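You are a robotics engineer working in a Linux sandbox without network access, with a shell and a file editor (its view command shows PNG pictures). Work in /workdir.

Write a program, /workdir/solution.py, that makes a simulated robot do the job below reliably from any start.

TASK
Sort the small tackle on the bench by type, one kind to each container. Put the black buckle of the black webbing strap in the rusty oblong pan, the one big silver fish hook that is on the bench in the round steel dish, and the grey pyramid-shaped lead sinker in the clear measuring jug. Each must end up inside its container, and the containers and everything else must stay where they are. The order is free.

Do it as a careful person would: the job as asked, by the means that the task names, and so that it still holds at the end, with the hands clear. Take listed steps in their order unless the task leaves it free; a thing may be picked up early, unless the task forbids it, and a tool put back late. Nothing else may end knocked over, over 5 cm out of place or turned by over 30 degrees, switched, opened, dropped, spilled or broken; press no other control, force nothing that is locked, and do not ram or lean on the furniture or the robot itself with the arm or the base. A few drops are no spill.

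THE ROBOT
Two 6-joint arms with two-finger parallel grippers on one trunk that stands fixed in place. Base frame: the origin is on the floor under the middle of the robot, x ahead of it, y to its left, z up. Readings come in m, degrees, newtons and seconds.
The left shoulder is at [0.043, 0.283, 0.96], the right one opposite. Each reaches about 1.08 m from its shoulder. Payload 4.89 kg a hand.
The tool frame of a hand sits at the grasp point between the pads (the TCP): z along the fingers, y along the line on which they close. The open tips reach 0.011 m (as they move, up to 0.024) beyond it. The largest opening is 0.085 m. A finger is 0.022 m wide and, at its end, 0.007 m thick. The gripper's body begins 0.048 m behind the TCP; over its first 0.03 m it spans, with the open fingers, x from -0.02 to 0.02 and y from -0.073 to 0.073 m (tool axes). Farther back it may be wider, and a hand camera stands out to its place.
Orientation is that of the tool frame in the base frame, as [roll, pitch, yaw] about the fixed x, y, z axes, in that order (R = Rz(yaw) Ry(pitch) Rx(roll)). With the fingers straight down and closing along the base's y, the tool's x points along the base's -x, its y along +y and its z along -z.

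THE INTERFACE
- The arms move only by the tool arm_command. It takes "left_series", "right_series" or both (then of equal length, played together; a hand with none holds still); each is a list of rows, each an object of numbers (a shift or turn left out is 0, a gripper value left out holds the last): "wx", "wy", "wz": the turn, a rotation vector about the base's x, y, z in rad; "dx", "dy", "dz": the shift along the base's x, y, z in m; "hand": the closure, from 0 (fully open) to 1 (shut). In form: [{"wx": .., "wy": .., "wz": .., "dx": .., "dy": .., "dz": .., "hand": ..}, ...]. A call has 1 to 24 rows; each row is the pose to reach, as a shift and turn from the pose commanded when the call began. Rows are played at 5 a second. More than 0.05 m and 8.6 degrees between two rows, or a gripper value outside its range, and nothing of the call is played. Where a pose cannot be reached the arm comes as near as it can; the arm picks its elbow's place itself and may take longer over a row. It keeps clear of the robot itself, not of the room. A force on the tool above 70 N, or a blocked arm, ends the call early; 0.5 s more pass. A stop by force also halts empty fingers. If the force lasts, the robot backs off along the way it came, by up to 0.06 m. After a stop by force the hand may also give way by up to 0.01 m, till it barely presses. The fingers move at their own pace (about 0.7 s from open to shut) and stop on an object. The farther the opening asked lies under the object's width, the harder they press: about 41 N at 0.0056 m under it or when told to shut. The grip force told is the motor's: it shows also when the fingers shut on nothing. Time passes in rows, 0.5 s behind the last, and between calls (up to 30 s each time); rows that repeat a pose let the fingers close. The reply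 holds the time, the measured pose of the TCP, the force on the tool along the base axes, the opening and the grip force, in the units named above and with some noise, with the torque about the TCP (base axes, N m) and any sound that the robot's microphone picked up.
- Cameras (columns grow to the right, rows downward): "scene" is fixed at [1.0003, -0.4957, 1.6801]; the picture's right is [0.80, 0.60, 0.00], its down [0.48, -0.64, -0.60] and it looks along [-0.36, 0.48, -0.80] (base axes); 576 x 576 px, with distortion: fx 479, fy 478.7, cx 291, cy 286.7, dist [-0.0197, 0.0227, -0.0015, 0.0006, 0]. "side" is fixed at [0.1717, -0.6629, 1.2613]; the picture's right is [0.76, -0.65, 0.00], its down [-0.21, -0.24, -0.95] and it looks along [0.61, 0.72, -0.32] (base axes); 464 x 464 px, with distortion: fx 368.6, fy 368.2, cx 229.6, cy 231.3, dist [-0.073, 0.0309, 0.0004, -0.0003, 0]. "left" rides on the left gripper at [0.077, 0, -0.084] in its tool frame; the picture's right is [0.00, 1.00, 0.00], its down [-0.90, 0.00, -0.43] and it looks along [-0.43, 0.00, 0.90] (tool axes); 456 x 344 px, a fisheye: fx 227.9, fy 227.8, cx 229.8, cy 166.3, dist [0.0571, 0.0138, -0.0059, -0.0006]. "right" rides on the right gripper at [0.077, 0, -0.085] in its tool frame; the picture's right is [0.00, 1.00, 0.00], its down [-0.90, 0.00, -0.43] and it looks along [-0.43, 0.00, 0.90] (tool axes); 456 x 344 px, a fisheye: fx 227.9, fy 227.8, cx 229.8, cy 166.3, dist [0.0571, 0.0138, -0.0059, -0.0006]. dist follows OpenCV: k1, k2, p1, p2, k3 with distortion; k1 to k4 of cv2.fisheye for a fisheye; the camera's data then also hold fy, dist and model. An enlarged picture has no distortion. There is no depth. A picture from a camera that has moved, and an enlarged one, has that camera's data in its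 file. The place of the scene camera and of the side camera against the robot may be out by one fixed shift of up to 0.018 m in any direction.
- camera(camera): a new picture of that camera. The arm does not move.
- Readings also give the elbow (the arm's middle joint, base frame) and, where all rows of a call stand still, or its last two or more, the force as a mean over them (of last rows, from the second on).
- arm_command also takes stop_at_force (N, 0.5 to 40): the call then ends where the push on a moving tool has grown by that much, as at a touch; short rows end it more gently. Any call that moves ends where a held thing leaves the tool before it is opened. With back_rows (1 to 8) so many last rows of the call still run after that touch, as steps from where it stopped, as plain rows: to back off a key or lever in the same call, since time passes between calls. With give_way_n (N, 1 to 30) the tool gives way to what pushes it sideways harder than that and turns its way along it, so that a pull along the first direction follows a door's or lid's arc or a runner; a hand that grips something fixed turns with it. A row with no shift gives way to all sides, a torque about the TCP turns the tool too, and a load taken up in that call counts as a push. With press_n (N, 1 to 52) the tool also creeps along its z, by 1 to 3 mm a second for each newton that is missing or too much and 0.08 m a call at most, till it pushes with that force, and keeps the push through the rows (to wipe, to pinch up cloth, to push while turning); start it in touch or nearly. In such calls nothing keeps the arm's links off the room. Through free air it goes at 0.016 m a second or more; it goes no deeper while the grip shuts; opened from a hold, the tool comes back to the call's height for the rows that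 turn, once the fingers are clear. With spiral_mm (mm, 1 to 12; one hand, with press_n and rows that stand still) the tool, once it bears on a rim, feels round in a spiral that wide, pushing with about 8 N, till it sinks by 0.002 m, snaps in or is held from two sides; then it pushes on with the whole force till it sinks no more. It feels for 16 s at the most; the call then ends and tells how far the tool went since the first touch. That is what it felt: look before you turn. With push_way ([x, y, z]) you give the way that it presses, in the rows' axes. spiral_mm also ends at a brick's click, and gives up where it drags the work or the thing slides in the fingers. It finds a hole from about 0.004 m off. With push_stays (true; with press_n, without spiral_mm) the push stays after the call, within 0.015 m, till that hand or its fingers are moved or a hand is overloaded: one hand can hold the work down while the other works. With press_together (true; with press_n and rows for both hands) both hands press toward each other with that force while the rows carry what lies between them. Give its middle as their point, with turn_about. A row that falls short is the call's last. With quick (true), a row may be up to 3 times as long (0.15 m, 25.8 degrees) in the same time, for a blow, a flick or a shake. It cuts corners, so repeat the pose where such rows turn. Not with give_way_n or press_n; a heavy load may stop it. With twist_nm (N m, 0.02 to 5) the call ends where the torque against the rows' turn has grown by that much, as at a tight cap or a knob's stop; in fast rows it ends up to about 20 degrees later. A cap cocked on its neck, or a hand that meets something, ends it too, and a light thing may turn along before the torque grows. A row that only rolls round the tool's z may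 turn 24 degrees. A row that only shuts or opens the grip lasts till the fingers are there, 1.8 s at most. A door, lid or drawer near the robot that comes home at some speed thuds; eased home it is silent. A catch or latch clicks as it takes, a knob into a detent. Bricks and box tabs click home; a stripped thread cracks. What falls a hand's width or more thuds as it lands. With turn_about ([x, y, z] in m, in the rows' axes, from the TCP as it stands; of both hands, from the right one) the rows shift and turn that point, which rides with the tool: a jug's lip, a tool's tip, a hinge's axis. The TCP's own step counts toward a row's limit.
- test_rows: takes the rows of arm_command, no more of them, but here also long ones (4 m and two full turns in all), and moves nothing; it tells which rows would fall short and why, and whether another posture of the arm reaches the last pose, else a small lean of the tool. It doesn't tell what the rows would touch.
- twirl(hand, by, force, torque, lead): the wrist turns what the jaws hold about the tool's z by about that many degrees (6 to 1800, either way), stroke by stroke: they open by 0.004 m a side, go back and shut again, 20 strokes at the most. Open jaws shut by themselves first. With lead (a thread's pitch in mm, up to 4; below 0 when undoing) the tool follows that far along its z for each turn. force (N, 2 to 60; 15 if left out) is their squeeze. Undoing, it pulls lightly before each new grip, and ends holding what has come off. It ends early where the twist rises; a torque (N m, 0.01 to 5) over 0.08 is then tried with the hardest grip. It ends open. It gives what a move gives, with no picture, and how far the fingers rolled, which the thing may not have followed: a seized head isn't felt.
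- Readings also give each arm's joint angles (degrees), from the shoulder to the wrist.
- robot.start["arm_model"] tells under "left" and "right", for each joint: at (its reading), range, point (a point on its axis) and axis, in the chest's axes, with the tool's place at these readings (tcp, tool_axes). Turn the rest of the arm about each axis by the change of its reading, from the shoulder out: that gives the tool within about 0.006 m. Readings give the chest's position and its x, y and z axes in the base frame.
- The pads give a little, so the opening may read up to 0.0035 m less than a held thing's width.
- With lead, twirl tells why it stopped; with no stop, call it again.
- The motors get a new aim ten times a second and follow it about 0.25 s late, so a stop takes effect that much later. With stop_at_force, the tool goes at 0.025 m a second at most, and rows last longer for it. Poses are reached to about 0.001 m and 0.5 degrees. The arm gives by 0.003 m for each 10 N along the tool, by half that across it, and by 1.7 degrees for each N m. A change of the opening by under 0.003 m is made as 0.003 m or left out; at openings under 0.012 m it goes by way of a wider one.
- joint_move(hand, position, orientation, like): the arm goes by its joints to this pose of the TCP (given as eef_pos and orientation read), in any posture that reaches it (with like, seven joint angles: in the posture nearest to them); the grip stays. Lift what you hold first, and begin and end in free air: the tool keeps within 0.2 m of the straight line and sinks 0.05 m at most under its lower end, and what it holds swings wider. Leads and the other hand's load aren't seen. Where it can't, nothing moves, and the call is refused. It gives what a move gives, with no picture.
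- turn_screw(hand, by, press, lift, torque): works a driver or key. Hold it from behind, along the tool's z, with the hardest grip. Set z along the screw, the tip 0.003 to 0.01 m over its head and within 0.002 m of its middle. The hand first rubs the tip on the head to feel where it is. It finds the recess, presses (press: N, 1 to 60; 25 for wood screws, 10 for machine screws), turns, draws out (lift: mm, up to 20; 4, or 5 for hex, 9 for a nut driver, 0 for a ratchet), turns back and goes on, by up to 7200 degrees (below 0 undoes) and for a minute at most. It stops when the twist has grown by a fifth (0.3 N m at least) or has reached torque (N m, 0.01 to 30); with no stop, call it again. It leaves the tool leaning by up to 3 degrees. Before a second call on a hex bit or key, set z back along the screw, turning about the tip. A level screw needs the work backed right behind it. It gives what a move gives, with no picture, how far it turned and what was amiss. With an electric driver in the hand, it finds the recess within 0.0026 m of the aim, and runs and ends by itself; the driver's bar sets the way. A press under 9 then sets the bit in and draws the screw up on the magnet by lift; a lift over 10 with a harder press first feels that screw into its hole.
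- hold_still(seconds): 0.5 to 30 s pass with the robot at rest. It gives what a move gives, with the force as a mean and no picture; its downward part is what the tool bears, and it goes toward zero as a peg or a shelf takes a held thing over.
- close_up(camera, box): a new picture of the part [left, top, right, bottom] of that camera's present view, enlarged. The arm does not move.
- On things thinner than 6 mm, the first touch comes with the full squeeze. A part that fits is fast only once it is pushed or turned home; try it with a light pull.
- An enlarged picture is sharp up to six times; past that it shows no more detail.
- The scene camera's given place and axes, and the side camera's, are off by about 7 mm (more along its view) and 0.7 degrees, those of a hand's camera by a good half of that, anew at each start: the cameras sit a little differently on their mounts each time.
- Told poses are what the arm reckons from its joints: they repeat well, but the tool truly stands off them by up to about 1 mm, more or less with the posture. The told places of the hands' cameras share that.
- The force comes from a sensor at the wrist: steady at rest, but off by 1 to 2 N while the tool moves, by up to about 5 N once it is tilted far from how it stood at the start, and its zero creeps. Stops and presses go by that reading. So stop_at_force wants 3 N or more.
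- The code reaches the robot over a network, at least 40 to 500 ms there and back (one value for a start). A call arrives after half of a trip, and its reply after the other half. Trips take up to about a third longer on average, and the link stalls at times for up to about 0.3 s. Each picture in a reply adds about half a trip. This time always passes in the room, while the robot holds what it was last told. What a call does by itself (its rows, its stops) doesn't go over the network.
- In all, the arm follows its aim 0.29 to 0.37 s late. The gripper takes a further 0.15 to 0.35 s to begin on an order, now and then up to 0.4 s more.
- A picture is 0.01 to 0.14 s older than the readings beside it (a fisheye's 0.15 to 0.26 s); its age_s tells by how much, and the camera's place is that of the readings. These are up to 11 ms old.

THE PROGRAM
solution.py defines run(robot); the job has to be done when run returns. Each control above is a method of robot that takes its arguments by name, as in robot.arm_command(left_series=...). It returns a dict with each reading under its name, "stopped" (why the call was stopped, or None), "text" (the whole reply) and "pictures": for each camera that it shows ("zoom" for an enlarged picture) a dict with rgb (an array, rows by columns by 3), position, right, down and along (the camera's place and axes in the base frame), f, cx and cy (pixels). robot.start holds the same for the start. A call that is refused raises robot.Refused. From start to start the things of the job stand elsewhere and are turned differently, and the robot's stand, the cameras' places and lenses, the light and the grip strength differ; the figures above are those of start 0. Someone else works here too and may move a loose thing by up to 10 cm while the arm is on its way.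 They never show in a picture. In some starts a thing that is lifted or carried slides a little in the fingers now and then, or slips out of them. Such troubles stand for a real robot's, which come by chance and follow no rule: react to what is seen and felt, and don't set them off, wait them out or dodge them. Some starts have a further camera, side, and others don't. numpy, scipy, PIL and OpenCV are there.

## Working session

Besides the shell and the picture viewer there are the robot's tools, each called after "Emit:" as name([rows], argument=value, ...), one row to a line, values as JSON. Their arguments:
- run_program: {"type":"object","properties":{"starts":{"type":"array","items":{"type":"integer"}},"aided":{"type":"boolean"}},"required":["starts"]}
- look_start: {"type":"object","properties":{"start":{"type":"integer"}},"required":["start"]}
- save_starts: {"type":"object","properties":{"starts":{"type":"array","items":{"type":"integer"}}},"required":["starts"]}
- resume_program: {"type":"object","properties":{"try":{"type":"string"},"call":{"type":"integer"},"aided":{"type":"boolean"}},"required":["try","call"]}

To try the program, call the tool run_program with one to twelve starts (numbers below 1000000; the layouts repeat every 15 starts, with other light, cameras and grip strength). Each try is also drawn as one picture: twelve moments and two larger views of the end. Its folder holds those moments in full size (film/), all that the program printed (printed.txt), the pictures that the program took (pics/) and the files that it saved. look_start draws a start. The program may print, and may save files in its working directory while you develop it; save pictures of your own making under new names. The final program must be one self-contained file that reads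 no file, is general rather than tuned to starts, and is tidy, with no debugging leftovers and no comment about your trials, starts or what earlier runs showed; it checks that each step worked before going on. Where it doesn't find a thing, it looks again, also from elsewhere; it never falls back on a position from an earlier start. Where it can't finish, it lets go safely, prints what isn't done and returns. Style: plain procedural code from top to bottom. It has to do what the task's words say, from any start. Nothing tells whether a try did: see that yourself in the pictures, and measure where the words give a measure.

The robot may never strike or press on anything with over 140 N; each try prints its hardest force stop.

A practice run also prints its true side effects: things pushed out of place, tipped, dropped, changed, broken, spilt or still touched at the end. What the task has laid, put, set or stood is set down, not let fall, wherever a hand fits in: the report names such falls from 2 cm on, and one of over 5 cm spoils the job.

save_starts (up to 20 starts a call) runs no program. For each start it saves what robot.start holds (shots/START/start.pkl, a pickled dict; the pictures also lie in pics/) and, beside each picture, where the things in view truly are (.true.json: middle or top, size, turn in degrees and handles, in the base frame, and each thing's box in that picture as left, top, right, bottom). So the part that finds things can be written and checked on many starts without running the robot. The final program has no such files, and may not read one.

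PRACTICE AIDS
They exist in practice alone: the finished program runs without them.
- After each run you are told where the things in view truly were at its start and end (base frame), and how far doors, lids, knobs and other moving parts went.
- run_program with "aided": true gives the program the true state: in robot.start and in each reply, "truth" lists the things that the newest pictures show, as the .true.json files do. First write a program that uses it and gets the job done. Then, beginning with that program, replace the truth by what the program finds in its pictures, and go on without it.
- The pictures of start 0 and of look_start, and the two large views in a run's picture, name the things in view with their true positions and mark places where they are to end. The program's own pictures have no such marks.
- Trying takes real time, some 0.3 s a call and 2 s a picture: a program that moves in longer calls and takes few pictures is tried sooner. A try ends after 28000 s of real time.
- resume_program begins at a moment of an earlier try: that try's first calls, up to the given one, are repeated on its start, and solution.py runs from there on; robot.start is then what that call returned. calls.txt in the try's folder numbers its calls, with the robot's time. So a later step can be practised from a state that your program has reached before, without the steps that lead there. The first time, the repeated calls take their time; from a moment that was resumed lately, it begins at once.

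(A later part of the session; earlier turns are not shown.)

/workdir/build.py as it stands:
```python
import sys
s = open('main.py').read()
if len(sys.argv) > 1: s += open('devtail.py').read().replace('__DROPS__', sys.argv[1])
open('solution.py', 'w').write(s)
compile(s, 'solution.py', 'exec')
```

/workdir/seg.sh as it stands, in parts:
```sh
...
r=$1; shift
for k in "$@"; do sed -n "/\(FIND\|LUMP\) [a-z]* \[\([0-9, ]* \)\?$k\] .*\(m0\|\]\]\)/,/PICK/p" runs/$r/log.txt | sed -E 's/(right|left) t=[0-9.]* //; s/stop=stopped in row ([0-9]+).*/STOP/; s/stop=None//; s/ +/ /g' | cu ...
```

Emit:
run_program(starts=[41,46,47,48,49,50,51,52,53,54,55,56])

```text
start 41: the program ran to its end; ended at 279 s after 134 calls; force stops 0; side effects: none; picture: runs/018_start41/film.png
truly, at the start (base frame, m): strap buckle middle [0.609, 0.125, 0.795], turned 166.0 degrees; rusty loaf pan middle [0.589, -0.157, 0.819], turned -84.0 degrees; big fishing hook middle [0.645, 0.262, 0.792], turned 162.0 degrees; steel parts dish middle [0.934, 0.179, 0.81], turned -6.0 degrees; small lead pyramid sinker middle [0.525, 0.08, 0.8], turned -62.0 degrees; measuring jug middle [0.774, -0.321, 0.863], turned 151.0 degrees; black webbing strap middle [0.578, 0.124, 0.793], its own corners [[0.659, 0.104, 0.791], [0.663, 0.122, 0.791], [0.599, 0.132, 0.798], [0.588, 0.147, 0.796]], 87% lying open
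truly, at the end (base frame, m): strap buckle middle [0.592, -0.196, 0.8], turned 148.0 degrees; rusty loaf pan middle [0.589, -0.157, 0.819], turned -84.0 degrees; big fishing hook middle [0.937, 0.18, 0.805], turned 163.0 degrees; steel parts dish middle [0.934, 0.179, 0.81], turned -6.0 degrees; small lead pyramid sinker middle [0.802, -0.342, 0.799], turned 36.0 degrees; measuring jug middle [0.774, -0.321, 0.863], turned 151.0 degrees
truly, parts that move: drive head switch turns from 0 (shut) to 48 (open) degrees: -0 at the start, -0 to -0 on the way, -0 at the end; speed dial turns from 0 (shut) to 240 (open) degrees: 0 at the start, 0 to 0 on the way, 0 at the end; counter zero key slides from 0 (shut) to 2 (open) mm: -0 at the start, -0 to -0 on the way, -0 at the end; take-up switch turns from 0 (shut) to 48 (open) degrees: -0 at the start, -0 to -0 on the way, -0 at the end; tool drawer slides from 0 (shut) to 320 (open) mm: 0 at the start, 0 to 0 on the way, 0 at the end; power switch turns from 0 (shut) to 48 (open) degrees: -0 at the start, -0 to -0 on the way, -0 at the end; degreaser bottle trigger turns from 0 (shut) to 20 (open) degrees: -0 at the start, -0 to -0 on the way, -0 at the end; tackle drawer slides from 0 (shut) to 320 (open) mm: 0 at the start, 0 to 0 on the way, 0 at the end
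The sinker lies in the jug.
The hook lies in the dish.
The buckle lies in the pan.
SLIP cpu 61

start 46: the program ran to its end; ended at 325 s after 137 calls; force stops 0; side effects: none; picture: runs/018_start46/film.png
truly, at the start (base frame, m): strap buckle middle [0.718, 0.26, 0.805], turned 66.0 degrees; rusty loaf pan middle [0.668, -0.157, 0.829], turned 132.0 degrees; big fishing hook middle [0.709, 0.481, 0.802], turned -166.0 degrees; steel parts dish middle [0.916, 0.357, 0.821], turned -88.0 degrees; small lead pyramid sinker middle [0.661, 0.047, 0.81], turned 118.0 degrees; measuring jug middle [0.892, -0.169, 0.873], turned 113.0 degrees
truly, at the end (base frame, m): strap buckle middle [0.696, -0.187, 0.809], turned 80.0 degrees; rusty loaf pan middle [0.668, -0.157, 0.829], turned 132.0 degrees; big fishing hook middle [0.914, 0.358, 0.816], turned 160.0 degrees; steel parts dish middle [0.916, 0.357, 0.821], turned -88.0 degrees; small lead pyramid sinker middle [0.893, -0.185, 0.814], turned 124.0 degrees; measuring jug middle [0.884, -0.173, 0.873], turned 112.0 degrees
truly, parts that move: drive head switch turns from 0 (shut) to 48 (open) degrees: -0 at the start, -0 to -0 on the way, -0 at the end; speed dial turns from 0 (shut) to 240 (open) degrees: 0 at the start, 0 to 0 on the way, 0 at the end; counter zero key slides from 0 (shut) to 2 (open) mm: -0 at the start, -0 to -0 on the way, -0 at the end; tool drawer slides from 0 (shut) to 320 (open) mm: 0 at the start, 0 to 0 on the way, 0 at the end; take-up switch turns from 0 (shut) to 48 (open) degrees: -0 at the start, -0 to -0 on the way, -0 at the end; power switch turns from 0 (shut) to 48 (open) degrees: -0 at the start, -0 to -0 on the way, -0 at the end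; kitchen scale tare button slides from 0 (shut) to 2 (open) mm: -0 at the start, -0 to -0 on the way, -0 at the end; degreaser bottle trigger turns from 0 (shut) to 20 (open) degrees: -0 at the start, -0 to -0 on the way, -0 at the end
The sinker lies in the jug.
The hook lies in the dish.
The buckle lies in the pan.
 cpu 65

start 47: the program ran to its end; ended at 361 s after 157 calls; force stops 0; side effects: none; picture: runs/018_start47/film.png
truly, at the start (base frame, m): strap buckle middle [0.603, 0.046, 0.799], turned -85.0 degrees; rusty loaf pan middle [0.608, -0.194, 0.824], turned 172.0 degrees; big fishing hook middle [0.559, 0.488, 0.796], turned 104.0 degrees; steel parts dish middle [0.922, 0.225, 0.814], turned 84.0 degrees; small lead pyramid sinker middle [0.722, 0.297, 0.803], turned 120.0 degrees; measuring jug middle [0.808, -0.294, 0.867], turned -91.0 degrees; black webbing strap middle [0.615, 0.015, 0.798], its own corners [[0.607, 0.1, 0.795], [0.589, 0.098, 0.795], [0.596, 0.029, 0.796], [0.588, 0.013, 0.796]], 88% lying open
truly, at the end (base frame, m): strap buckle middle [0.648, -0.2, 0.804], turned -61.0 degrees; rusty loaf pan middle [0.608, -0.194, 0.824], turned 172.0 degrees; big fishing hook middle [0.923, 0.227, 0.809], turned 105.0 degrees; steel parts dish middle [0.922, 0.225, 0.814], turned 84.0 degrees; small lead pyramid sinker middle [0.794, -0.31, 0.805], turned -165.0 degrees; measuring jug middle [0.797, -0.295, 0.867], turned -89.0 degrees
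truly, parts that move: drive head switch turns from 0 (shut) to 48 (open) degrees: -0 at the start, -0 to -0 on the way, -0 at the end; speed dial turns from 0 (shut) to 240 (open) degrees: 0 at the start, 0 to 0 on the way, 0 at the end; counter zero key slides from 0 (shut) to 2 (open) mm: -0 at the start, -0 to -0 on the way, -0 at the end; take-up switch turns from 0 (shut) to 48 (open) degrees: -0 at the start, -0 to -0 on the way, -0 at the end; tool drawer slides from 0 (shut) to 320 (open) mm: 0 at the start, 0 to 0 on the way, 0 at the end; power switch turns from 0 (shut) to 48 (open) degrees: -0 at the start, -0 to -0 on the way, -0 at the end; kitchen scale tare button slides from 0 (shut) to 2 (open) mm: -0 at the start, -0 to -0 on the way, -0 at the end; degreaser bottle trigger turns from 0 (shut) to 20 (open) degrees: -0 at the start, -0 to -0 on the way, -0 at the end
The sinker lies in the jug.
The hook lies in the dish.
The buckle lies in the pan.
 cpu 63

start 48: the program ran to its end; ended at 337 s after 155 calls; force stops 0; side effects: none; picture: runs/018_start48/film.png
truly, at the start (base frame, m): strap buckle middle [0.686, 0.279, 0.798], turned 83.0 degrees; rusty loaf pan middle [0.57, -0.01, 0.821], turned -174.0 degrees; big fishing hook middle [0.507, 0.113, 0.795], turned -133.0 degrees; steel parts dish middle [0.801, 0.307, 0.813], turned -178.0 degrees; small lead pyramid sinker middle [0.644, 0.394, 0.804], turned 132.0 degrees; measuring jug middle [0.864, -0.192, 0.866], turned -160.0 degrees; black webbing strap middle [0.681, 0.312, 0.797], its own corners [[0.671, 0.227, 0.794], [0.688, 0.225, 0.794], [0.696, 0.295, 0.795], [0.708, 0.308, 0.795]], 88% lying open
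truly, at the end (base frame, m): strap buckle middle [0.53, -0.012, 0.802], turned 48.0 degrees; rusty loaf pan middle [0.57, -0.01, 0.821], turned -174.0 degrees; big fishing hook middle [0.801, 0.308, 0.808], turned -135.0 degrees; steel parts dish middle [0.801, 0.307, 0.813], turned -178.0 degrees; small lead pyramid sinker middle [0.901, -0.19, 0.805], turned 34.0 degrees; measuring jug middle [0.864, -0.192, 0.866], turned -160.0 degrees
truly, parts that move: drive head switch turns from 0 (shut) to 48 (open) degrees: -0 at the start, -0 to -0 on the way, -0 at the end; speed dial turns from 0 (shut) to 240 (open) degrees: 0 at the start, 0 to 0 on the way, 0 at the end; counter zero key slides from 0 (shut) to 2 (open) mm: -0 at the start, -0 to -0 on the way, -0 at the end; take-up switch turns from 0 (shut) to 48 (open) degrees: -0 at the start, -0 to -0 on the way, -0 at the end; tool drawer slides from 0 (shut) to 320 (open) mm: 0 at the start, 0 to 0 on the way, 0 at the end; power switch turns from 0 (shut) to 48 (open) degrees: -0 at the start, -0 to -0 on the way, -0 at the end; kitchen scale tare button slides from 0 (shut) to 2 (open) mm: -0 at the start, -0 to -0 on the way, -0 at the end; degreaser bottle trigger turns from 0 (shut) to 20 (open) degrees: -0 at the start, -0 to -0 on the way, -0 at the end
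The sinker lies in the jug.
The hook lies in the dish.
The buckle lies in the pan.
 cpu 65

start 49: the program ran to its end; ended at 278 s after 133 calls; force stops 0; side effects: none; picture: runs/018_start49/film.png
truly, at the start (base frame, m): strap buckle middle [0.625, -0.022, 0.802], turned -152.0 degrees; rusty loaf pan middle [0.564, -0.219, 0.825], turned -78.0 degrees; big fishing hook middle [0.702, 0.422, 0.799], turned 149.0 degrees; steel parts dish middle [0.933, 0.179, 0.819], turned 107.0 degrees; small lead pyramid sinker middle [0.522, 0.069, 0.807], turned 34.0 degrees; measuring jug middle [0.754, -0.364, 0.87], turned 160.0 degrees; drive head switch middle [0.882, 0.308, 0.887], turned to -0.0 degrees (shut 0.0, open 48.0)
truly, at the end (base frame, m): strap buckle middle [0.572, -0.259, 0.806], turned -135.0 degrees; rusty loaf pan middle [0.565, -0.219, 0.825], turned -78.0 degrees; big fishing hook middle [0.934, 0.18, 0.814], turned 150.0 degrees; steel parts dish middle [0.933, 0.179, 0.819], turned 107.0 degrees; small lead pyramid sinker middle [0.759, -0.375, 0.811], turned 64.0 degrees; measuring jug middle [0.754, -0.364, 0.87], turned 161.0 degrees
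truly, parts that move: drive head switch turns from 0 (shut) to 48 (open) degrees: -0 at the start, -0 to -0 on the way, -0 at the end; speed dial turns from 0 (shut) to 240 (open) degrees: 0 at the start, 0 to 0 on the way, 0 at the end; take-up switch turns from 0 (shut) to 48 (open) degrees: -0 at the start, -0 to -0 on the way, -0 at the end; tool drawer slides from 0 (shut) to 320 (open) mm: 0 at the start, 0 to 0 on the way, 0 at the end; counter zero key slides from 0 (shut) to 2 (open) mm: -0 at the start, -0 to -0 on the way, -0 at the end; power switch turns from 0 (shut) to 48 (open) degrees: -0 at the start, -0 to -0 on the way, -0 at the end; degreaser bottle trigger turns from 0 (shut) to 20 (open) degrees: -0 at the start, -0 to -0 on the way, -0 at the end; tackle drawer slides from 0 (shut) to 320 (open) mm: 0 at the start, 0 to 0 on the way, 0 at the end
The sinker lies in the jug.
The hook lies in the dish.
The buckle lies in the pan.
 cpu 62

start 50: the program ran to its end; ended at 382 s after 157 calls; force stops 0; side effects: none; picture: runs/018_start50/film.png
truly, at the start (base frame, m): strap buckle middle [0.647, 0.112, 0.806], turned 156.0 degrees; rusty loaf pan middle [0.492, -0.291, 0.829], turned -87.0 degrees; big fishing hook middle [0.672, 0.181, 0.803], turned -130.0 degrees; steel parts dish middle [0.835, 0.202, 0.823], turned 90.0 degrees; small lead pyramid sinker middle [0.594, 0.288, 0.81], turned -156.0 degrees; measuring jug middle [0.747, -0.325, 0.873], turned 60.0 degrees; black webbing strap middle [0.614, 0.117, 0.804], its own corners [[0.692, 0.082, 0.801], [0.699, 0.098, 0.801], [0.635, 0.126, 0.803], [0.625, 0.142, 0.803]], 88% lying open; blue tub lid middle [0.807, -0.102, 0.858], turned -91.0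 degrees; drive head switch middle [0.792, 0.338, 0.891], turned to -0.0 degrees (shut 0.0, open 48.0)
truly, at the end (base frame, m): strap buckle middle [0.492, -0.334, 0.811], turned 132.0 degrees; rusty loaf pan middle [0.492, -0.291, 0.829], turned -87.0 degrees; big fishing hook middle [0.835, 0.202, 0.818], turned -129.0 degrees; steel parts dish middle [0.835, 0.202, 0.823], turned 90.0 degrees; small lead pyramid sinker middle [0.759, -0.328, 0.812], turned 108.0 degrees; measuring jug middle [0.749, -0.325, 0.873], turned 61.0 degrees; black webbing strap middle [0.48, -0.291, 0.808], its own corners [[0.521, -0.378, 0.808], [0.534, -0.366, 0.809], [0.462, -0.195, 0.83], [0.444, -0.197, 0.829]], 89% lying open; white plastic chip middle [0.529, -0.373, 0.806], turned -80.0 degrees
truly, parts that move: drive head switch turns from 0 (shut) to 48 (open) degrees: -0 at the start, -0 to -0 on the way, -0 at the end; speed dial turns from 0 (shut) to 240 (open) degrees: 0 at the start, 0 to 0 on the way, 0 at the end; counter zero key slides from 0 (shut) to 2 (open) mm: -0 at the start, -0 to -0 on the way, -0 at the end; take-up switch turns from 0 (shut) to 48 (open) degrees: -0 at the start, -0 to -0 on the way, -0 at the end; power switch turns from 0 (shut) to 48 (open) degrees: -0 at the start, -0 to -0 on the way, -0 at the end; tool drawer slides from 0 (shut) to 320 (open) mm: 0 at the start, 0 to 0 on the way, 0 at the end; kitchen scale tare button slides from 0 (shut) to 2 (open) mm: -0 at the start, -0 to -0 on the way, -0 at the end; degreaser bottle trigger turns from 0 (shut) to 20 (open) degrees: -0 at the start, -0 to -0 on the way, -0 at the end
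The sinker lies in the jug.
The hook lies in the dish.
The buckle lies in the pan.
SLIP cpu 63

start 51: the program ran to its end; ended at 296 s after 138 calls; force stops 0; side effects: none; picture: runs/018_start51/film.png
truly, at the start (base frame, m): strap buckle middle [0.483, 0.208, 0.808], turned -67.0 degrees; rusty loaf pan middle [0.523, -0.153, 0.832], turned 74.0 degrees; big fishing hook middle [0.468, 0.034, 0.805], turned -175.0 degrees; steel parts dish middle [0.862, 0.244, 0.825], turned -8.0 degrees; small lead pyramid sinker middle [0.47, 0.281, 0.812], turned -139.0 degrees; measuring jug middle [0.745, -0.256, 0.875], turned 156.0 degrees; blue tub lid middle [0.805, -0.071, 0.86], turned -94.0 degrees
truly, at the end (base frame, m): strap buckle middle [0.513, -0.192, 0.811], turned -15.0 degrees; rusty loaf pan middle [0.523, -0.153, 0.832], turned 74.0 degrees; big fishing hook middle [0.862, 0.246, 0.82], turned -149.0 degrees; steel parts dish middle [0.862, 0.244, 0.825], turned -8.0 degrees; small lead pyramid sinker middle [0.743, -0.272, 0.814], turned -179.0 degrees; measuring jug middle [0.745, -0.256, 0.875], turned 156.0 degrees
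truly, parts that move: drive head switch turns from 0 (shut) to 48 (open) degrees: -0 at the start, -0 to -0 on the way, -0 at the end; speed dial turns from 0 (shut) to 240 (open) degrees: 0 at the start, 0 to 0 on the way, 0 at the end; counter zero key slides from 0 (shut) to 2 (open) mm: -0 at the start, -0 to -0 on the way, -0 at the end; take-up switch turns from 0 (shut) to 48 (open) degrees: -0 at the start, -0 to -0 on the way, -0 at the end; tool drawer slides from 0 (shut) to 320 (open) mm: 0 at the start, 0 to 0 on the way, 0 at the end; power switch turns from 0 (shut) to 48 (open) degrees: -0 at the start, -0 to -0 on the way, -0 at the end; kitchen scale tare button slides from 0 (shut) to 2 (open) mm: -0 at the start, -0 to -0 on the way, -0 at the end; degreaser bottle trigger turns from 0 (shut) to 20 (open) degrees: -0 at the start, -0 to -0 on the way, -0 at the end
The sinker lies in the jug.
The hook lies in the dish.
The buckle lies in the pan.
 cpu 65

start 52: the program ran to its end; ended at 374 s after 158 calls; force stops 0; side effects: none; picture: runs/018_start52/film.png
truly, at the start (base frame, m): strap buckle middle [0.772, 0.022, 0.812], turned 118.0 degrees; rusty loaf pan middle [0.597, 0.031, 0.836], turned -20.0 degrees; big fishing hook middle [0.58, 0.482, 0.809], turned -43.0 degrees; steel parts dish middle [0.798, 0.238, 0.827], turned 3.0 degrees; small lead pyramid sinker middle [0.663, 0.198, 0.817], turned -47.0 degrees; measuring jug middle [0.856, -0.299, 0.879], turned 5.0 degrees
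truly, at the end (base frame, m): strap buckle middle [0.558, 0.044, 0.816], turned 98.0 degrees; rusty loaf pan middle [0.597, 0.031, 0.836], turned -20.0 degrees; big fishing hook middle [0.799, 0.239, 0.822], turned 95.0 degrees; steel parts dish middle [0.798, 0.238, 0.827], turned 3.0 degrees; small lead pyramid sinker middle [0.84, -0.308, 0.819], turned 54.0 degrees; measuring jug middle [0.865, -0.291, 0.879], turned 3.0 degrees
truly, parts that move: drive head switch turns from 0 (shut) to 48 (open) degrees: -0 at the start, -0 to -0 on the way, -0 at the end; speed dial turns from 0 (shut) to 240 (open) degrees: 0 at the start, 0 to 0 on the way, 0 at the end; tool drawer slides from 0 (shut) to 320 (open) mm: 0 at the start, 0 to 0 on the way, 0 at the end; counter zero key slides from 0 (shut) to 2 (open) mm: -0 at the start, -0 to -0 on the way, -0 at the end; take-up switch turns from 0 (shut) to 48 (open) degrees: -0 at the start, -0 to -0 on the way, -0 at the end; kitchen scale tare button slides from 0 (shut) to 2 (open) mm: -0 at the start, -0 to -0 on the way, -0 at the end; power switch turns from 0 (shut) to 48 (open) degrees: -0 at the start, -0 to -0 on the way, -0 at the end; degreaser bottle trigger turns from 0 (shut) to 20 (open) degrees: -0 at the start, -0 to -0 on the way, -0 at the end
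The sinker lies in the jug.
The hook lies in the dish.
The buckle lies in the pan.
SLIP no-h cpu 66

start 53: the program ran to its end; ended at 337 s after 155 calls; force stops 0; side effects: none; picture: runs/018_start53/film.png
truly, at the start (base frame, m): strap buckle middle [0.633, 0.209, 0.803], turned -166.0 degrees; rusty loaf pan middle [0.63, 0.001, 0.828], turned -83.0 degrees; big fishing hook middle [0.649, 0.292, 0.801], turned -142.0 degrees; steel parts dish middle [0.899, 0.25, 0.82], turned -93.0 degrees; small lead pyramid sinker middle [0.761, 0.23, 0.808], turned 69.0 degrees; measuring jug middle [0.835, -0.32, 0.871], turned 96.0 degrees; black webbing strap middle [0.605, 0.193, 0.802], its own corners [[0.688, 0.214, 0.799], [0.683, 0.232, 0.799], [0.615, 0.213, 0.8], [0.598, 0.219, 0.8]], 88% lying open
truly, at the end (base frame, m): strap buckle middle [0.634, -0.04, 0.808], turned -171.0 degrees; rusty loaf pan middle [0.63, 0.001, 0.828], turned -83.0 degrees; big fishing hook middle [0.898, 0.251, 0.815], turned -119.0 degrees; steel parts dish middle [0.899, 0.25, 0.82], turned -93.0 degrees; small lead pyramid sinker middle [0.82, -0.353, 0.81], turned 134.0 degrees; measuring jug middle [0.828, -0.32, 0.871], turned 94.0 degrees
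truly, parts that move: drive head switch turns from 0 (shut) to 48 (open) degrees: -0 at the start, -0 to -0 on the way, -0 at the end; speed dial turns from 0 (shut) to 240 (open) degrees: 0 at the start, 0 to 0 on the way, 0 at the end; tool drawer slides from 0 (shut) to 320 (open) mm: 0 at the start, 0 to 0 on the way, 0 at the end; take-up switch turns from 0 (shut) to 48 (open) degrees: -0 at the start, -0 to -0 on the way, -0 at the end; counter zero key slides from 0 (shut) to 2 (open) mm: -0 at the start, -0 to -0 on the way, -0 at the end; power switch turns from 0 (shut) to 48 (open) degrees: -0 at the start, -0 to -0 on the way, -0 at the end; degreaser bottle trigger turns from 0 (shut) to 20 (open) degrees: -0 at the start, -0 to -0 on the way, -0 at the end; tackle drawer slides from 0 (shut) to 320 (open) mm: 0 at the start, 0 to 0 on the way, 0 at the end
The sinker lies in the jug.
The hook lies in the dish.
The buckle lies in the pan.
 cpu 63

start 54: the program ran to its end; ended at 428 s after 175 calls; force stops 0; side effects: none; picture: runs/018_start54/film.png
truly, at the start (base frame, m): strap buckle middle [0.643, 0.007, 0.812], turned -111.0 degrees; rusty loaf pan middle [0.511, -0.173, 0.835], turned 96.0 degrees; big fishing hook middle [0.531, 0.362, 0.81], turned 64.0 degrees; steel parts dish middle [0.755, 0.289, 0.828], turned 156.0 degrees; small lead pyramid sinker middle [0.465, 0.272, 0.817], turned 104.0 degrees; measuring jug middle [0.713, -0.209, 0.88], turned 175.0 degrees; drive head switch middle [0.783, 0.428, 0.898], turned to -0.0 degrees (shut 0.0, open 48.0); speed dial middle [0.79, 0.496, 0.889], turned to 0.0 degrees (shut 0.0, open 240.0); take-up switch middle [0.78, 0.563, 0.898], turned to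 -0.0 degrees (shut 0.0, open 48.0); counter zero key middle [0.851, 0.424, 0.879], slid to -0.0 (shut 0.0, open 0.002); power switch middle [0.779, 0.623, 0.898], turned to -0.0 degrees (shut 0.0, open 48.0)
truly, at the end (base frame, m): strap buckle middle [0.516, -0.212, 0.816], turned -176.0 degrees; rusty loaf pan middle [0.511, -0.173, 0.835], turned 96.0 degrees; big fishing hook middle [0.756, 0.29, 0.823], turned 66.0 degrees; steel parts dish middle [0.755, 0.289, 0.828], turned 156.0 degrees; small lead pyramid sinker middle [0.697, -0.207, 0.835], turned -137.0 degrees; measuring jug middle [0.71, -0.211, 0.88], turned 176.0 degrees
truly, parts that move: drive head switch turns from 0 (shut) to 48 (open) degrees: -0 at the start, -0 to -0 on the way, -0 at the end; speed dial turns from 0 (shut) to 240 (open) degrees: 0 at the start, 0 to 0 on the way, 0 at the end; take-up switch turns from 0 (shut) to 48 (open) degrees: -0 at the start, -0 to -0 on the way, -0 at the end; counter zero key slides from 0 (shut) to 2 (open) mm: -0 at the start, -0 to -0 on the way, -0 at the end; power switch turns from 0 (shut) to 48 (open) degrees: -0 at the start, -0 to -0 on the way, -0 at the end; tool drawer slides from 0 (shut) to 320 (open) mm: 0 at the start, 0 to 0 on the way, 0 at the end; degreaser bottle trigger turns from 0 (shut) to 20 (open) degrees: -0 at the start, -0 to -0 on the way, -0 at the end; kitchen scale tare button slides from 0 (shut) to 2 (open) mm: -0 at the start, -0 to -0 on the way, -0 at the end
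The sinker left the hand in the jug, but is not made out there.
The hook lies in the dish.
The buckle lies in the pan.
SLIP no-s*10 cpu 71

start 55: the program ran to its end; ended at 318 s after 138 calls; force stops 0; side effects: none; picture: runs/018_start55/film.png
truly, at the start (base frame, m): strap buckle middle [0.532, 0.065, 0.799], turned 155.0 degrees; rusty loaf pan middle [0.578, -0.258, 0.823], turned -62.0 degrees; big fishing hook middle [0.6, 0.351, 0.796], turned -103.0 degrees; steel parts dish middle [0.781, 0.248, 0.815], turned 164.0 degrees; small lead pyramid sinker middle [0.541, 0.321, 0.803], turned 172.0 degrees; measuring jug middle [0.808, -0.317, 0.866], turned -20.0 degrees; black webbing strap middle [0.499, 0.07, 0.797], its own corners [[0.577, 0.034, 0.795], [0.585, 0.05, 0.795], [0.521, 0.075, 0.796], [0.513, 0.091, 0.796]], 87% lying open
truly, at the end (base frame, m): strap buckle middle [0.597, -0.3, 0.804], turned 168.0 degrees; rusty loaf pan middle [0.578, -0.258, 0.823], turned -62.0 degrees; big fishing hook middle [0.78, 0.248, 0.81], turned -105.0 degrees; steel parts dish middle [0.781, 0.248, 0.815], turned 164.0 degrees; small lead pyramid sinker middle [0.786, -0.317, 0.805], turned 67.0 degrees; measuring jug middle [0.809, -0.316, 0.866], turned -20.0 degrees
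truly, parts that move: drive head switch turns from 0 (shut) to 48 (open) degrees: -0 at the start, -0 to -0 on the way, -0 at the end; speed dial turns from 0 (shut) to 240 (open) degrees: 0 at the start, 0 to 0 on the way, 0 at the end; counter zero key slides from 0 (shut) to 2 (open) mm: -0 at the start, -0 to -0 on the way, -0 at the end; take-up switch turns from 0 (shut) to 48 (open) degrees: -0 at the start, -0 to -0 on the way, -0 at the end; tool drawer slides from 0 (shut) to 320 (open) mm: 0 at the start, 0 to 0 on the way, 0 at the end; power switch turns from 0 (shut) to 48 (open) degrees: -0 at the start, -0 to -0 on the way, -0 at the end; kitchen scale tare button slides from 0 (shut) to 2 (open) mm: -0 at the start, -0 to -0 on the way, -0 at the end; degreaser bottle trigger turns from 0 (shut) to 20 (open) degrees: -0 at the start, -0 to -0 on the way, -0 at the end
The sinker lies in the jug.
The hook lies in the dish.
The buckle lies in the pan.
 cpu 64

start 56: the program ran to its end; ended at 342 s after 156 calls; force stops 0; side effects: none; picture: runs/018_start56/film.png
truly, at the start (base frame, m): strap buckle middle [0.609, 0.125, 0.795], turned 166.0 degrees; rusty loaf pan middle [0.589, -0.157, 0.819], turned -84.0 degrees; big fishing hook middle [0.645, 0.262, 0.792], turned 162.0 degrees; steel parts dish middle [0.934, 0.179, 0.81], turned -6.0 degrees; small lead pyramid sinker middle [0.525, 0.08, 0.8], turned -62.0 degrees; measuring jug middle [0.774, -0.321, 0.863], turned 151.0 degrees
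truly, at the end (base frame, m): strap buckle middle [0.592, -0.198, 0.799], turned 147.0 degrees; rusty loaf pan middle [0.589, -0.157, 0.819], turned -84.0 degrees; big fishing hook middle [0.934, 0.18, 0.805], turned 161.0 degrees; steel parts dish middle [0.934, 0.179, 0.81], turned -6.0 degrees; small lead pyramid sinker middle [0.813, -0.335, 0.801], turned 79.0 degrees; measuring jug middle [0.774, -0.32, 0.863], turned 152.0 degrees
truly, parts that move: drive head switch turns from 0 (shut) to 48 (open) degrees: -0 at the start, -0 to -0 on the way, -0 at the end; speed dial turns from 0 (shut) to 240 (open) degrees: 0 at the start, 0 to 0 on the way, 0 at the end; counter zero key slides from 0 (shut) to 2 (open) mm: -0 at the start, -0 to -0 on the way, -0 at the end; take-up switch turns from 0 (shut) to 48 (open) degrees: -0 at the start, -0 to -0 on the way, -0 at the end; tool drawer slides from 0 (shut) to 320 (open) mm: 0 at the start, 0 to 0 on the way, 0 at the end; power switch turns from 0 (shut) to 48 (open) degrees: -0 at the start, -0 to -0 on the way, -0 at the end; degreaser bottle trigger turns from 0 (shut) to 20 (open) degrees: -0 at the start, -0 to -0 on the way, -0 at the end; tackle drawer slides from 0 (shut) to 320 (open) mm: 0 at the start, 0 to 0 on the way, 0 at the end
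The sinker lies in the jug.
The hook lies in the dish.
The buckle lies in the pan.
SLIP no-s cpu 64
```

```bash
cd /workdir && for r in 41 50 52 54 56; do echo == $r; grep -B2 -A9 'left the tool' runs/018_start$r/log.txt | grep -v picture | sed -E 's/ +/ /g; s/o=\[[^]]*\] //; s/stop=None//; s/\(right hand\)|\(left hand\)//' | cut -c1-150 | head -8; done; grep -h littered runs/018_start41/log.txt runs/018_start51/log.txt | tr '\n' ' '; for r in runs/018_*; do grep -m1 littered $r/log.txt; done | tr '\n' ' '
```

```text
== 41
 way [0.051 0.07 0.07 0.081 0.081 0.085 0.085 0.085 0.085 0.085 0.085 0.085 0.07 ]
 move left t=176.7 p=[0.9484 0.1725 0.0686] F=[-0.6, 0.1, -0.5] gap=0.0315 gf=20.2  off=1.4 
 move left t=178.6 p=[0.9484 0.1721 0.0478] F=[-0.6, 0.4, -0.1] gap=0.0252 gf=0.0 stop=stopped in row 8 : the held thing left the tool; the commanded 
LOWER ['left'] True
PLACE ['left', 'hook', 'dish'] True
 grip left t=179.7 p=[0.9484 0.1722 0.0478] F=[-0.9, 0.6, 0.1] gap=0.0353 gf=0.1 
 move left t=181.5 p=[0.9409 0.1734 0.1175] F=[-1.1, 0.4, -0.7] gap=0.0353 gf=0.1  off=0.3 
 move left t=183.2 p=[0.9405 0.1734 0.2197] F=[-0.2, 0.3, -0.2] gap=0.0353 gf=0.1  off=0.5 
== 50
PICK ['right', 'sinker'] ok
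 way [0.056 0.07 0.07 0.07 0.07 0.07 0.07 0.07 0.07 0.07 0.07 0.07 0.07 0.07 0.07 0.07 0.07 0.183 0.183 0.185 0.185 0.185 0.185 0.185 0.183]
 move right t=145.2 p=[ 0.6034 -0.0979 0.0701] F=[-0.5, -0.1, 0.1] gap=0.0164 gf=0.0 stop=stopped in row 11 : the held thing left the tool; the comman
PLACE ['right', 'sinker', 'jug'] False
 grip right t=146.9 p=[ 0.6035 -0.0981 0.0702] F=[-0.5, 0.2, 0.1] gap=0.0324 gf=0.0 
 move right t=149.1 p=[ 0.603 -0.0982 0.1406] F=[-0.2, 0.1, -0.5] gap=0.0324 gf=0.2  off=0.5 
 move right t=151.2 p=[ 0.6029 -0.0982 0.2198] F=[-0.3, 0.1, -0.4] gap=0.0324 gf=0.0  off=0.2 
 move right t=154.6 p=[ 0.8093 -0.3386 0.3348] F=[-0.6, 0.4, 0.2] gap=0.0324 gf=0.0  off=0.3 
== 52
PICK ['left', 'hook'] ok
 way [0.053 0.07 0.07 0.07 0.07 0.07 0.07 0.083 0.085 0.085 0.085 0.085 0.085 0.085 0.07 ]
 move left t=208.1 p=[0.7579 0.2965 0.0847] F=[-0.5, 0.6, -0.1] gap=0.0273 gf=0.0 stop=stopped in row 13 : the held thing left the tool; the commanded
PLACE ['left', 'hook', 'dish'] False
 grip left t=209.6 p=[0.7581 0.2964 0.0848] F=[-0.3, 0.3, -0.4] gap=0.0371 gf=0.1 
 move left t=211.7 p=[0.7576 0.296 0.1547] F=[0.3, -0.2, -0.9] gap=0.0368 gf=0.1  off=0.6 
 move left t=213.5 p=[0.7575 0.2957 0.2201] F=[0.3, -0.1, -0.7] gap=0.0371 gf=0.0  off=0.3 
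 move left t=216.3 p=[0.8325 0.2402 0.3398] F=[-0.1, -0.1, -0.6] gap=0.0368 gf=0.0  off=0.9 
== 54
PICK ['right', 'sinker'] ok
 way [0.06 0.07 0.07 0.07 0.07 0.07 0.07 0.07 0.07 0.07 0.07 0.07 0.183 0.183 0.185 0.185 0.185 0.185 0.185 0.183]
 move right t=143.3 p=[0.4932 0.2091 0.0693] F=[-0.6, 0.3, 0.4] gap=0.018 gf=0.3 stop=stopped in row 5 : the held thing left the tool; the commanded p
PLACE ['right', 'sinker', 'jug'] False
 grip right t=145.0 p=[0.4931 0.2092 0.0697] F=[-0.5, 0.7, 0.3] gap=0.0319 gf=0.2 
 move right t=147.2 p=[0.4926 0.2092 0.1399] F=[-0.5, 0.2, -0.2] gap=0.0319 gf=0.0  off=0.6 
 move right t=149.2 p=[0.4928 0.2095 0.2199] F=[0.5, 0.5, -0.6] gap=0.0319 gf=0.1  off=0.4 
 move right t=153.1 p=[ 0.7981 -0.2108 0.3351] F=[-0.2, 1.0, -0.6] gap=0.0319 gf=0.2  off=0.6 
== 56
PICK ['right', 'sinker'] ok
 way [0.06 0.07 0.07 0.07 0.07 0.07 0.07 0.07 0.07 0.07 0.07 0.183 0.183 0.183 0.185 0.185 0.185 0.185 0.183]
 move right t=130.1 p=[ 0.7053 -0.065 0.0696] F=[-0.2, -0.1, 0.1] gap=0.0181 gf=0.0 stop=stopped in row 11 : the held thing left the tool; the command
PLACE ['right', 'sinker', 'jug'] False
 grip right t=131.8 p=[ 0.7053 -0.0651 0.0696] F=[-0.5, 0.4, 0.1] gap=0.0321 gf=0.1 
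 move right t=133.8 p=[ 0.7054 -0.0652 0.1403] F=[-0.5, -0.5, -0.4] gap=0.0321 gf=0.1  off=0.8 
 move right t=135.6 p=[ 0.7054 -0.065 0.2193] F=[-0.6, -0.1, -0.3] gap=0.0321 gf=0.0  off=0.7 
 move right t=138.4 p=[ 0.8446 -0.3274 0.3372] F=[-0.6, -0.2, -0.1] gap=0.0321 gf=0.0  off=0.3 
littered True littered False littered False littered True littered True littered False littered True littered False littered False littered False littered True littered False littered True littered False littered False littered True littered False littered True 
```

```bash
cd /workdir && rm -f runs/00[456]_*/views.pkl.bak; python build.py "{'sinker':[(90,220),(60,160)],'hook':[(10,120)],'buckle':[(20,100),(-15,25)]}"
```

```text
(no output)
```

Emit:
run_program(starts=[22,24,36,41,43,45], aided=true)

```text
start 22: the program ran to its end; ended at 686 s after 309 calls; force stops 0; side effects: none; picture: runs/019_start22/film.png
truly, at the start (base frame, m): strap buckle middle [0.772, 0.022, 0.812], turned 118.0 degrees; rusty loaf pan middle [0.597, 0.031, 0.836], turned -20.0 degrees; big fishing hook middle [0.58, 0.482, 0.809], turned -43.0 degrees; steel parts dish middle [0.798, 0.238, 0.827], turned 3.0 degrees; small lead pyramid sinker middle [0.663, 0.198, 0.817], turned -47.0 degrees; measuring jug middle [0.856, -0.299, 0.879], turned 5.0 degrees
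truly, at the end (base frame, m): strap buckle middle [0.536, 0.046, 0.816], turned 83.0 degrees; rusty loaf pan middle [0.573, 0.035, 0.836], turned -18.0 degrees; big fishing hook middle [0.798, 0.236, 0.822], turned -90.0 degrees; steel parts dish middle [0.798, 0.238, 0.827], turned 3.0 degrees; small lead pyramid sinker middle [0.845, -0.305, 0.821], turned 102.0 degrees; measuring jug middle [0.855, -0.296, 0.879], turned 2.0 degrees
truly, parts that move: drive head switch turns from 0 (shut) to 48 (open) degrees: -0 at the start, -0 to -0 on the way, -0 at the end; speed dial turns from 0 (shut) to 240 (open) degrees: 0 at the start, 0 to 0 on the way, 0 at the end; tool drawer slides from 0 (shut) to 320 (open) mm: 0 at the start, 0 to 0 on the way, 0 at the end; counter zero key slides from 0 (shut) to 2 (open) mm: -0 at the start, -0 to -0 on the way, -0 at the end; take-up switch turns from 0 (shut) to 48 (open) degrees: -0 at the start, -0 to -0 on the way, -0 at the end; power switch turns from 0 (shut) to 48 (open) degrees: -0 at the start, -0 to -0 on the way, -0 at the end; kitchen scale tare button slides from 0 (shut) to 2 (open) mm: -0 at the start, -0 to -0 on the way, -0 at the end; degreaser bottle trigger turns from 0 (shut) to 20 (open) degrees: -0 at the start, -0 to -0 on the way, -0 at the end
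The sinker lies in the jug.
The hook lies in the dish.
The buckle lies in the pan.
DROP-s no-s DROP-s SLIP DROP-h no-h*2 DROP-b*2 miss slide miss lump cpu 89

start 24: the program ran to its end; ended at 1116 s after 432 calls; force stops 0; side effects: none; picture: runs/019_start24/film.png
truly, at the start (base frame, m): strap buckle middle [0.643, 0.007, 0.812], turned -111.0 degrees; rusty loaf pan middle [0.511, -0.173, 0.835], turned 96.0 degrees; big fishing hook middle [0.531, 0.362, 0.81], turned 64.0 degrees; steel parts dish middle [0.755, 0.289, 0.828], turned 156.0 degrees; small lead pyramid sinker middle [0.465, 0.272, 0.817], turned 104.0 degrees; measuring jug middle [0.713, -0.209, 0.88], turned 175.0 degrees; drive head switch middle [0.783, 0.428, 0.898], turned to -0.0 degrees (shut 0.0, open 48.0); speed dial middle [0.79, 0.496, 0.889], turned to 0.0 degrees (shut 0.0, open 240.0); take-up switch middle [0.78, 0.563, 0.898], turned to -0.0 degrees (shut 0.0, open 48.0); counter zero key middle [0.851, 0.424, 0.879], slid to -0.0 (shut 0.0, open 0.002); black webbing strap middle [0.64, -0.026, 0.811], its own corners [[0.671, 0.054, 0.808], [0.654, 0.06, 0.808], [0.63, -0.005, 0.809], [0.615, -0.016, 0.809]], 87% lying open
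truly, at the end (base frame, m): strap buckle middle [0.538, -0.224, 0.82], turned -57.0 degrees; rusty loaf pan middle [0.51, -0.173, 0.835], turned 97.0 degrees; big fishing hook middle [0.757, 0.289, 0.823], turned 74.0 degrees; steel parts dish middle [0.755, 0.289, 0.828], turned 156.0 degrees; small lead pyramid sinker middle [0.559, -0.103, 0.831], turned 144.0 degrees; measuring jug middle [0.713, -0.209, 0.88], turned 175.0 degrees
truly, parts that move: drive head switch turns from 0 (shut) to 48 (open) degrees: -0 at the start, -0 to -0 on the way, -0 at the end; speed dial turns from 0 (shut) to 240 (open) degrees: 0 at the start, 0 to 0 on the way, 0 at the end; take-up switch turns from 0 (shut) to 48 (open) degrees: -0 at the start, -0 to -0 on the way, -0 at the end; counter zero key slides from 0 (shut) to 2 (open) mm: -0 at the start, -0 to -0 on the way, -0 at the end; tool drawer slides from 0 (shut) to 320 (open) mm: 0 at the start, 0 to 0 on the way, 0 at the end; power switch turns from 0 (shut) to 48 (open) degrees: -0 at the start, -0 to -0 on the way, -0 at the end; degreaser bottle trigger turns from 0 (shut) to 20 (open) degrees: -0 at the start, -0 to -0 on the way, -0 at the end; kitchen scale tare button slides from 0 (shut) to 2 (open) mm: -0 at the start, -0 to -0 on the way, -0 at the end
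Not done: the sinker is not found.
The hook lies in the dish.
The buckle left the hand in the pan, but is not made out there.
DROP-s no-s*12 DROP-h DROP-b*2 no-b*5 lump*2 no-b*5 lump*2 SLIP no-b*5 lump*2 no-b*5 no-s*12 no-b*5 cpu 186

start 36: the program ran to its end; ended at 926 s after 403 calls; force stops 0; side effects: none; picture: runs/019_start36/film.png
truly, at the start (base frame, m): strap buckle middle [0.483, 0.208, 0.808], turned -67.0 degrees; rusty loaf pan middle [0.523, -0.153, 0.832], turned 74.0 degrees; big fishing hook middle [0.468, 0.034, 0.805], turned -175.0 degrees; steel parts dish middle [0.862, 0.244, 0.825], turned -8.0 degrees; small lead pyramid sinker middle [0.47, 0.281, 0.812], turned -139.0 degrees; measuring jug middle [0.745, -0.256, 0.875], turned 156.0 degrees; black webbing strap middle [0.504, 0.183, 0.806], its own corners [[0.47, 0.261, 0.803], [0.454, 0.254, 0.803], [0.482, 0.19, 0.804], [0.479, 0.173, 0.804]], 88% lying open
truly, at the end (base frame, m): strap buckle middle [0.523, -0.191, 0.811], turned -21.0 degrees; rusty loaf pan middle [0.523, -0.153, 0.832], turned 74.0 degrees; big fishing hook middle [0.862, 0.245, 0.82], turned -179.0 degrees; steel parts dish middle [0.862, 0.244, 0.825], turned -8.0 degrees; small lead pyramid sinker middle [0.769, -0.303, 0.814], turned -71.0 degrees; measuring jug middle [0.767, -0.284, 0.875], turned 163.0 degrees
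truly, parts that move: drive head switch turns from 0 (shut) to 48 (open) degrees: -0 at the start, -0 to -0 on the way, -0 at the end; speed dial turns from 0 (shut) to 240 (open) degrees: 0 at the start, 0 to 0 on the way, 0 at the end; counter zero key slides from 0 (shut) to 2 (open) mm: -0 at the start, -0 to -0 on the way, -0 at the end; take-up switch turns from 0 (shut) to 48 (open) degrees: -0 at the start, -0 to -0 on the way, -0 at the end; tool drawer slides from 0 (shut) to 320 (open) mm: 0 at the start, 0 to 0 on the way, 0 at the end; power switch turns from 0 (shut) to 48 (open) degrees: -0 at the start, -0 to -0 on the way, -0 at the end; kitchen scale tare button slides from 0 (shut) to 2 (open) mm: -0 at the start, -0 to -0 on the way, -0 at the end; degreaser bottle trigger turns from 0 (shut) to 20 (open) degrees: -0 at the start, -0 to -0 on the way, -0 at the end
The sinker lies in the jug.
The hook lies in the dish.
The buckle lies in the pan.
DROP-s no-s*3 miss no-s miss lump miss*3 lump miss DROP-s no-s*2 DROP-h DROP-b*2 slide miss SLIP cpu 94

start 41: the program ran to its end; ended at 1439 s after 721 calls; force stops 0; side effects: none; picture: runs/019_start41/film.png
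truly, at the start (base frame, m): strap buckle middle [0.609, 0.125, 0.795], turned 166.0 degrees; rusty loaf pan middle [0.589, -0.157, 0.819], turned -84.0 degrees; big fishing hook middle [0.645, 0.262, 0.792], turned 162.0 degrees; steel parts dish middle [0.934, 0.179, 0.81], turned -6.0 degrees; small lead pyramid sinker middle [0.525, 0.08, 0.8], turned -62.0 degrees; measuring jug middle [0.774, -0.321, 0.863], turned 151.0 degrees; black webbing strap middle [0.578, 0.124, 0.793], its own corners [[0.659, 0.104, 0.791], [0.663, 0.122, 0.791], [0.599, 0.132, 0.798], [0.588, 0.147, 0.796]], 87% lying open
truly, at the end (base frame, m): strap buckle middle [0.597, -0.196, 0.799], turned 2.0 degrees; rusty loaf pan middle [0.589, -0.157, 0.819], turned -84.0 degrees; big fishing hook middle [0.932, 0.178, 0.805], turned 149.0 degrees; steel parts dish middle [0.934, 0.179, 0.81], turned -6.0 degrees; small lead pyramid sinker middle [0.857, 0.009, 0.795], turned -29.0 degrees; measuring jug middle [0.86, -0.312, 0.863], turned 150.0 degrees
truly, parts that move: drive head switch turns from 0 (shut) to 48 (open) degrees: -0 at the start, -0 to -0 on the way, -0 at the end; speed dial turns from 0 (shut) to 240 (open) degrees: 0 at the start, 0 to 0 on the way, 0 at the end; counter zero key slides from 0 (shut) to 2 (open) mm: -0 at the start, -0 to -0 on the way, -0 at the end; take-up switch turns from 0 (shut) to 48 (open) degrees: -0 at the start, -0 to -0 on the way, -0 at the end; tool drawer slides from 0 (shut) to 320 (open) mm: 0 at the start, 0 to 0 on the way, 0 at the end; power switch turns from 0 (shut) to 48 (open) degrees: -0 at the start, -0 to -0 on the way, -0 at the end; degreaser bottle trigger turns from 0 (shut) to 20 (open) degrees: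 -0 at the start, -0 to -0 on the way, -0 at the end; tackle drawer slides from 0 (shut) to 320 (open) mm: 0 at the start, 0 to 0 on the way, 0 at the end
Not done: the sinker could not be brought into the jug.
The hook lies in the dish.
The buckle left the hand in the pan, but is not made out there.
DROP-s*2 no-s miss no-s*2 miss no-s miss*10 DROP-h DROP-b no-b*5 lump*2 no-b*5 miss*4 no-s miss*10 no-b*5 cpu 141

start 43: the program ran to its end; ended at 894 s after 398 calls; force stops 1, the hardest at 77 N; side effects: none; picture: runs/019_start43/film.png
truly, at the start (base frame, m): strap buckle middle [0.6, 0.089, 0.808], turned -25.0 degrees; rusty loaf pan middle [0.623, -0.188, 0.831], turned 57.0 degrees; big fishing hook middle [0.457, 0.27, 0.805], turned 104.0 degrees; steel parts dish middle [0.714, 0.314, 0.825], turned 26.0 degrees; small lead pyramid sinker middle [0.477, 0.122, 0.812], turned -86.0 degrees; measuring jug middle [0.857, -0.271, 0.875], turned -178.0 degrees
truly, at the end (base frame, m): strap buckle middle [0.605, -0.226, 0.816], turned 139.0 degrees; rusty loaf pan middle [0.623, -0.188, 0.831], turned 57.0 degrees; big fishing hook middle [0.713, 0.312, 0.82], turned 130.0 degrees; steel parts dish middle [0.714, 0.314, 0.825], turned 26.0 degrees; small lead pyramid sinker middle [0.764, -0.048, 0.825], turned -116.0 degrees; measuring jug middle [0.857, -0.271, 0.875], turned -178.0 degrees
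truly, parts that move: drive head switch turns from 0 (shut) to 48 (open) degrees: -0 at the start, -0 to -0 on the way, -0 at the end; speed dial turns from 0 (shut) to 240 (open) degrees: 0 at the start, 0 to 0 on the way, 0 at the end; counter zero key slides from 0 (shut) to 2 (open) mm: -0 at the start, -0 to -0 on the way, -0 at the end; take-up switch turns from 0 (shut) to 48 (open) degrees: -0 at the start, -0 to -0 on the way, -0 at the end; tool drawer slides from 0 (shut) to 320 (open) mm: 0 at the start, 0 to 0 on the way, 0 at the end; power switch turns from 0 (shut) to 48 (open) degrees: -0 at the start, -0 to -0 on the way, -0 at the end; degreaser bottle trigger turns from 0 (shut) to 20 (open) degrees: -0 at the start, -0 to -0 on the way, -0 at the end; kitchen scale tare button slides from 0 (shut) to 2 (open) mm: -0 at the start, -0 to -0 on the way, -0 at the end
Not done: the sinker is not found.
The hook lies in the dish.
The buckle left the hand in the pan, but is not made out there.
DROP-s no-s*12 DROP-h no-h DROP-b*2 no-b*5 lump*2 no-b*5 lump*2 no-b*5 no-s*12 no-b*5 cpu 179

start 45: the program ran to its end; ended at 557 s after 287 calls; force stops 0; side effects: jug was pushed out of place; picture: runs/019_start45/film.png
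truly, at the start (base frame, m): strap buckle middle [0.652, 0.255, 0.801], turned -46.0 degrees; rusty loaf pan middle [0.655, -0.231, 0.826], turned -175.0 degrees; big fishing hook middle [0.713, 0.153, 0.798], turned -143.0 degrees; steel parts dish middle [0.888, 0.227, 0.819], turned 180.0 degrees; small lead pyramid sinker middle [0.569, 0.031, 0.806], turned 6.0 degrees; measuring jug middle [0.889, -0.248, 0.869], turned -11.0 degrees
truly, at the end (base frame, m): strap buckle middle [0.685, -0.231, 0.809], turned -81.0 degrees; rusty loaf pan middle [0.647, -0.236, 0.826], turned -176.0 degrees; big fishing hook middle [0.888, 0.225, 0.813], turned -165.0 degrees; steel parts dish middle [0.888, 0.227, 0.819], turned 180.0 degrees; small lead pyramid sinker middle [1.012, -0.258, 0.807], turned 178.0 degrees; measuring jug middle [1.012, -0.267, 0.869], turned 2.0 degrees
truly, parts that move: drive head switch turns from 0 (shut) to 48 (open) degrees: -0 at the start, -0 to -0 on the way, -0 at the end; speed dial turns from 0 (shut) to 240 (open) degrees: 0 at the start, 0 to 0 on the way, 0 at the end; counter zero key slides from 0 (shut) to 2 (open) mm: -0 at the start, -0 to -0 on the way, -0 at the end; tool drawer slides from 0 (shut) to 320 (open) mm: 0 at the start, 0 to 0 on the way, 0 at the end; take-up switch turns from 0 (shut) to 48 (open) degrees: -0 at the start, -0 to -0 on the way, -0 at the end; power switch turns from 0 (shut) to 48 (open) degrees: -0 at the start, -0 to -0 on the way, -0 at the end; kitchen scale tare button slides from 0 (shut) to 2 (open) mm: -0 at the start, -0 to -0 on the way, -0 at the end; degreaser bottle trigger turns from 0 (shut) to 20 (open) degrees: -0 at the start, -0 to -0 on the way, -0 at the end
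The sinker lies in the jug.
The hook lies in the dish.
The buckle lies in the pan.
DROP-s no-s DROP-s no-s*5 lump*2 no-j*3 DROP-h DROP-b*2 no-b cpu 88
```

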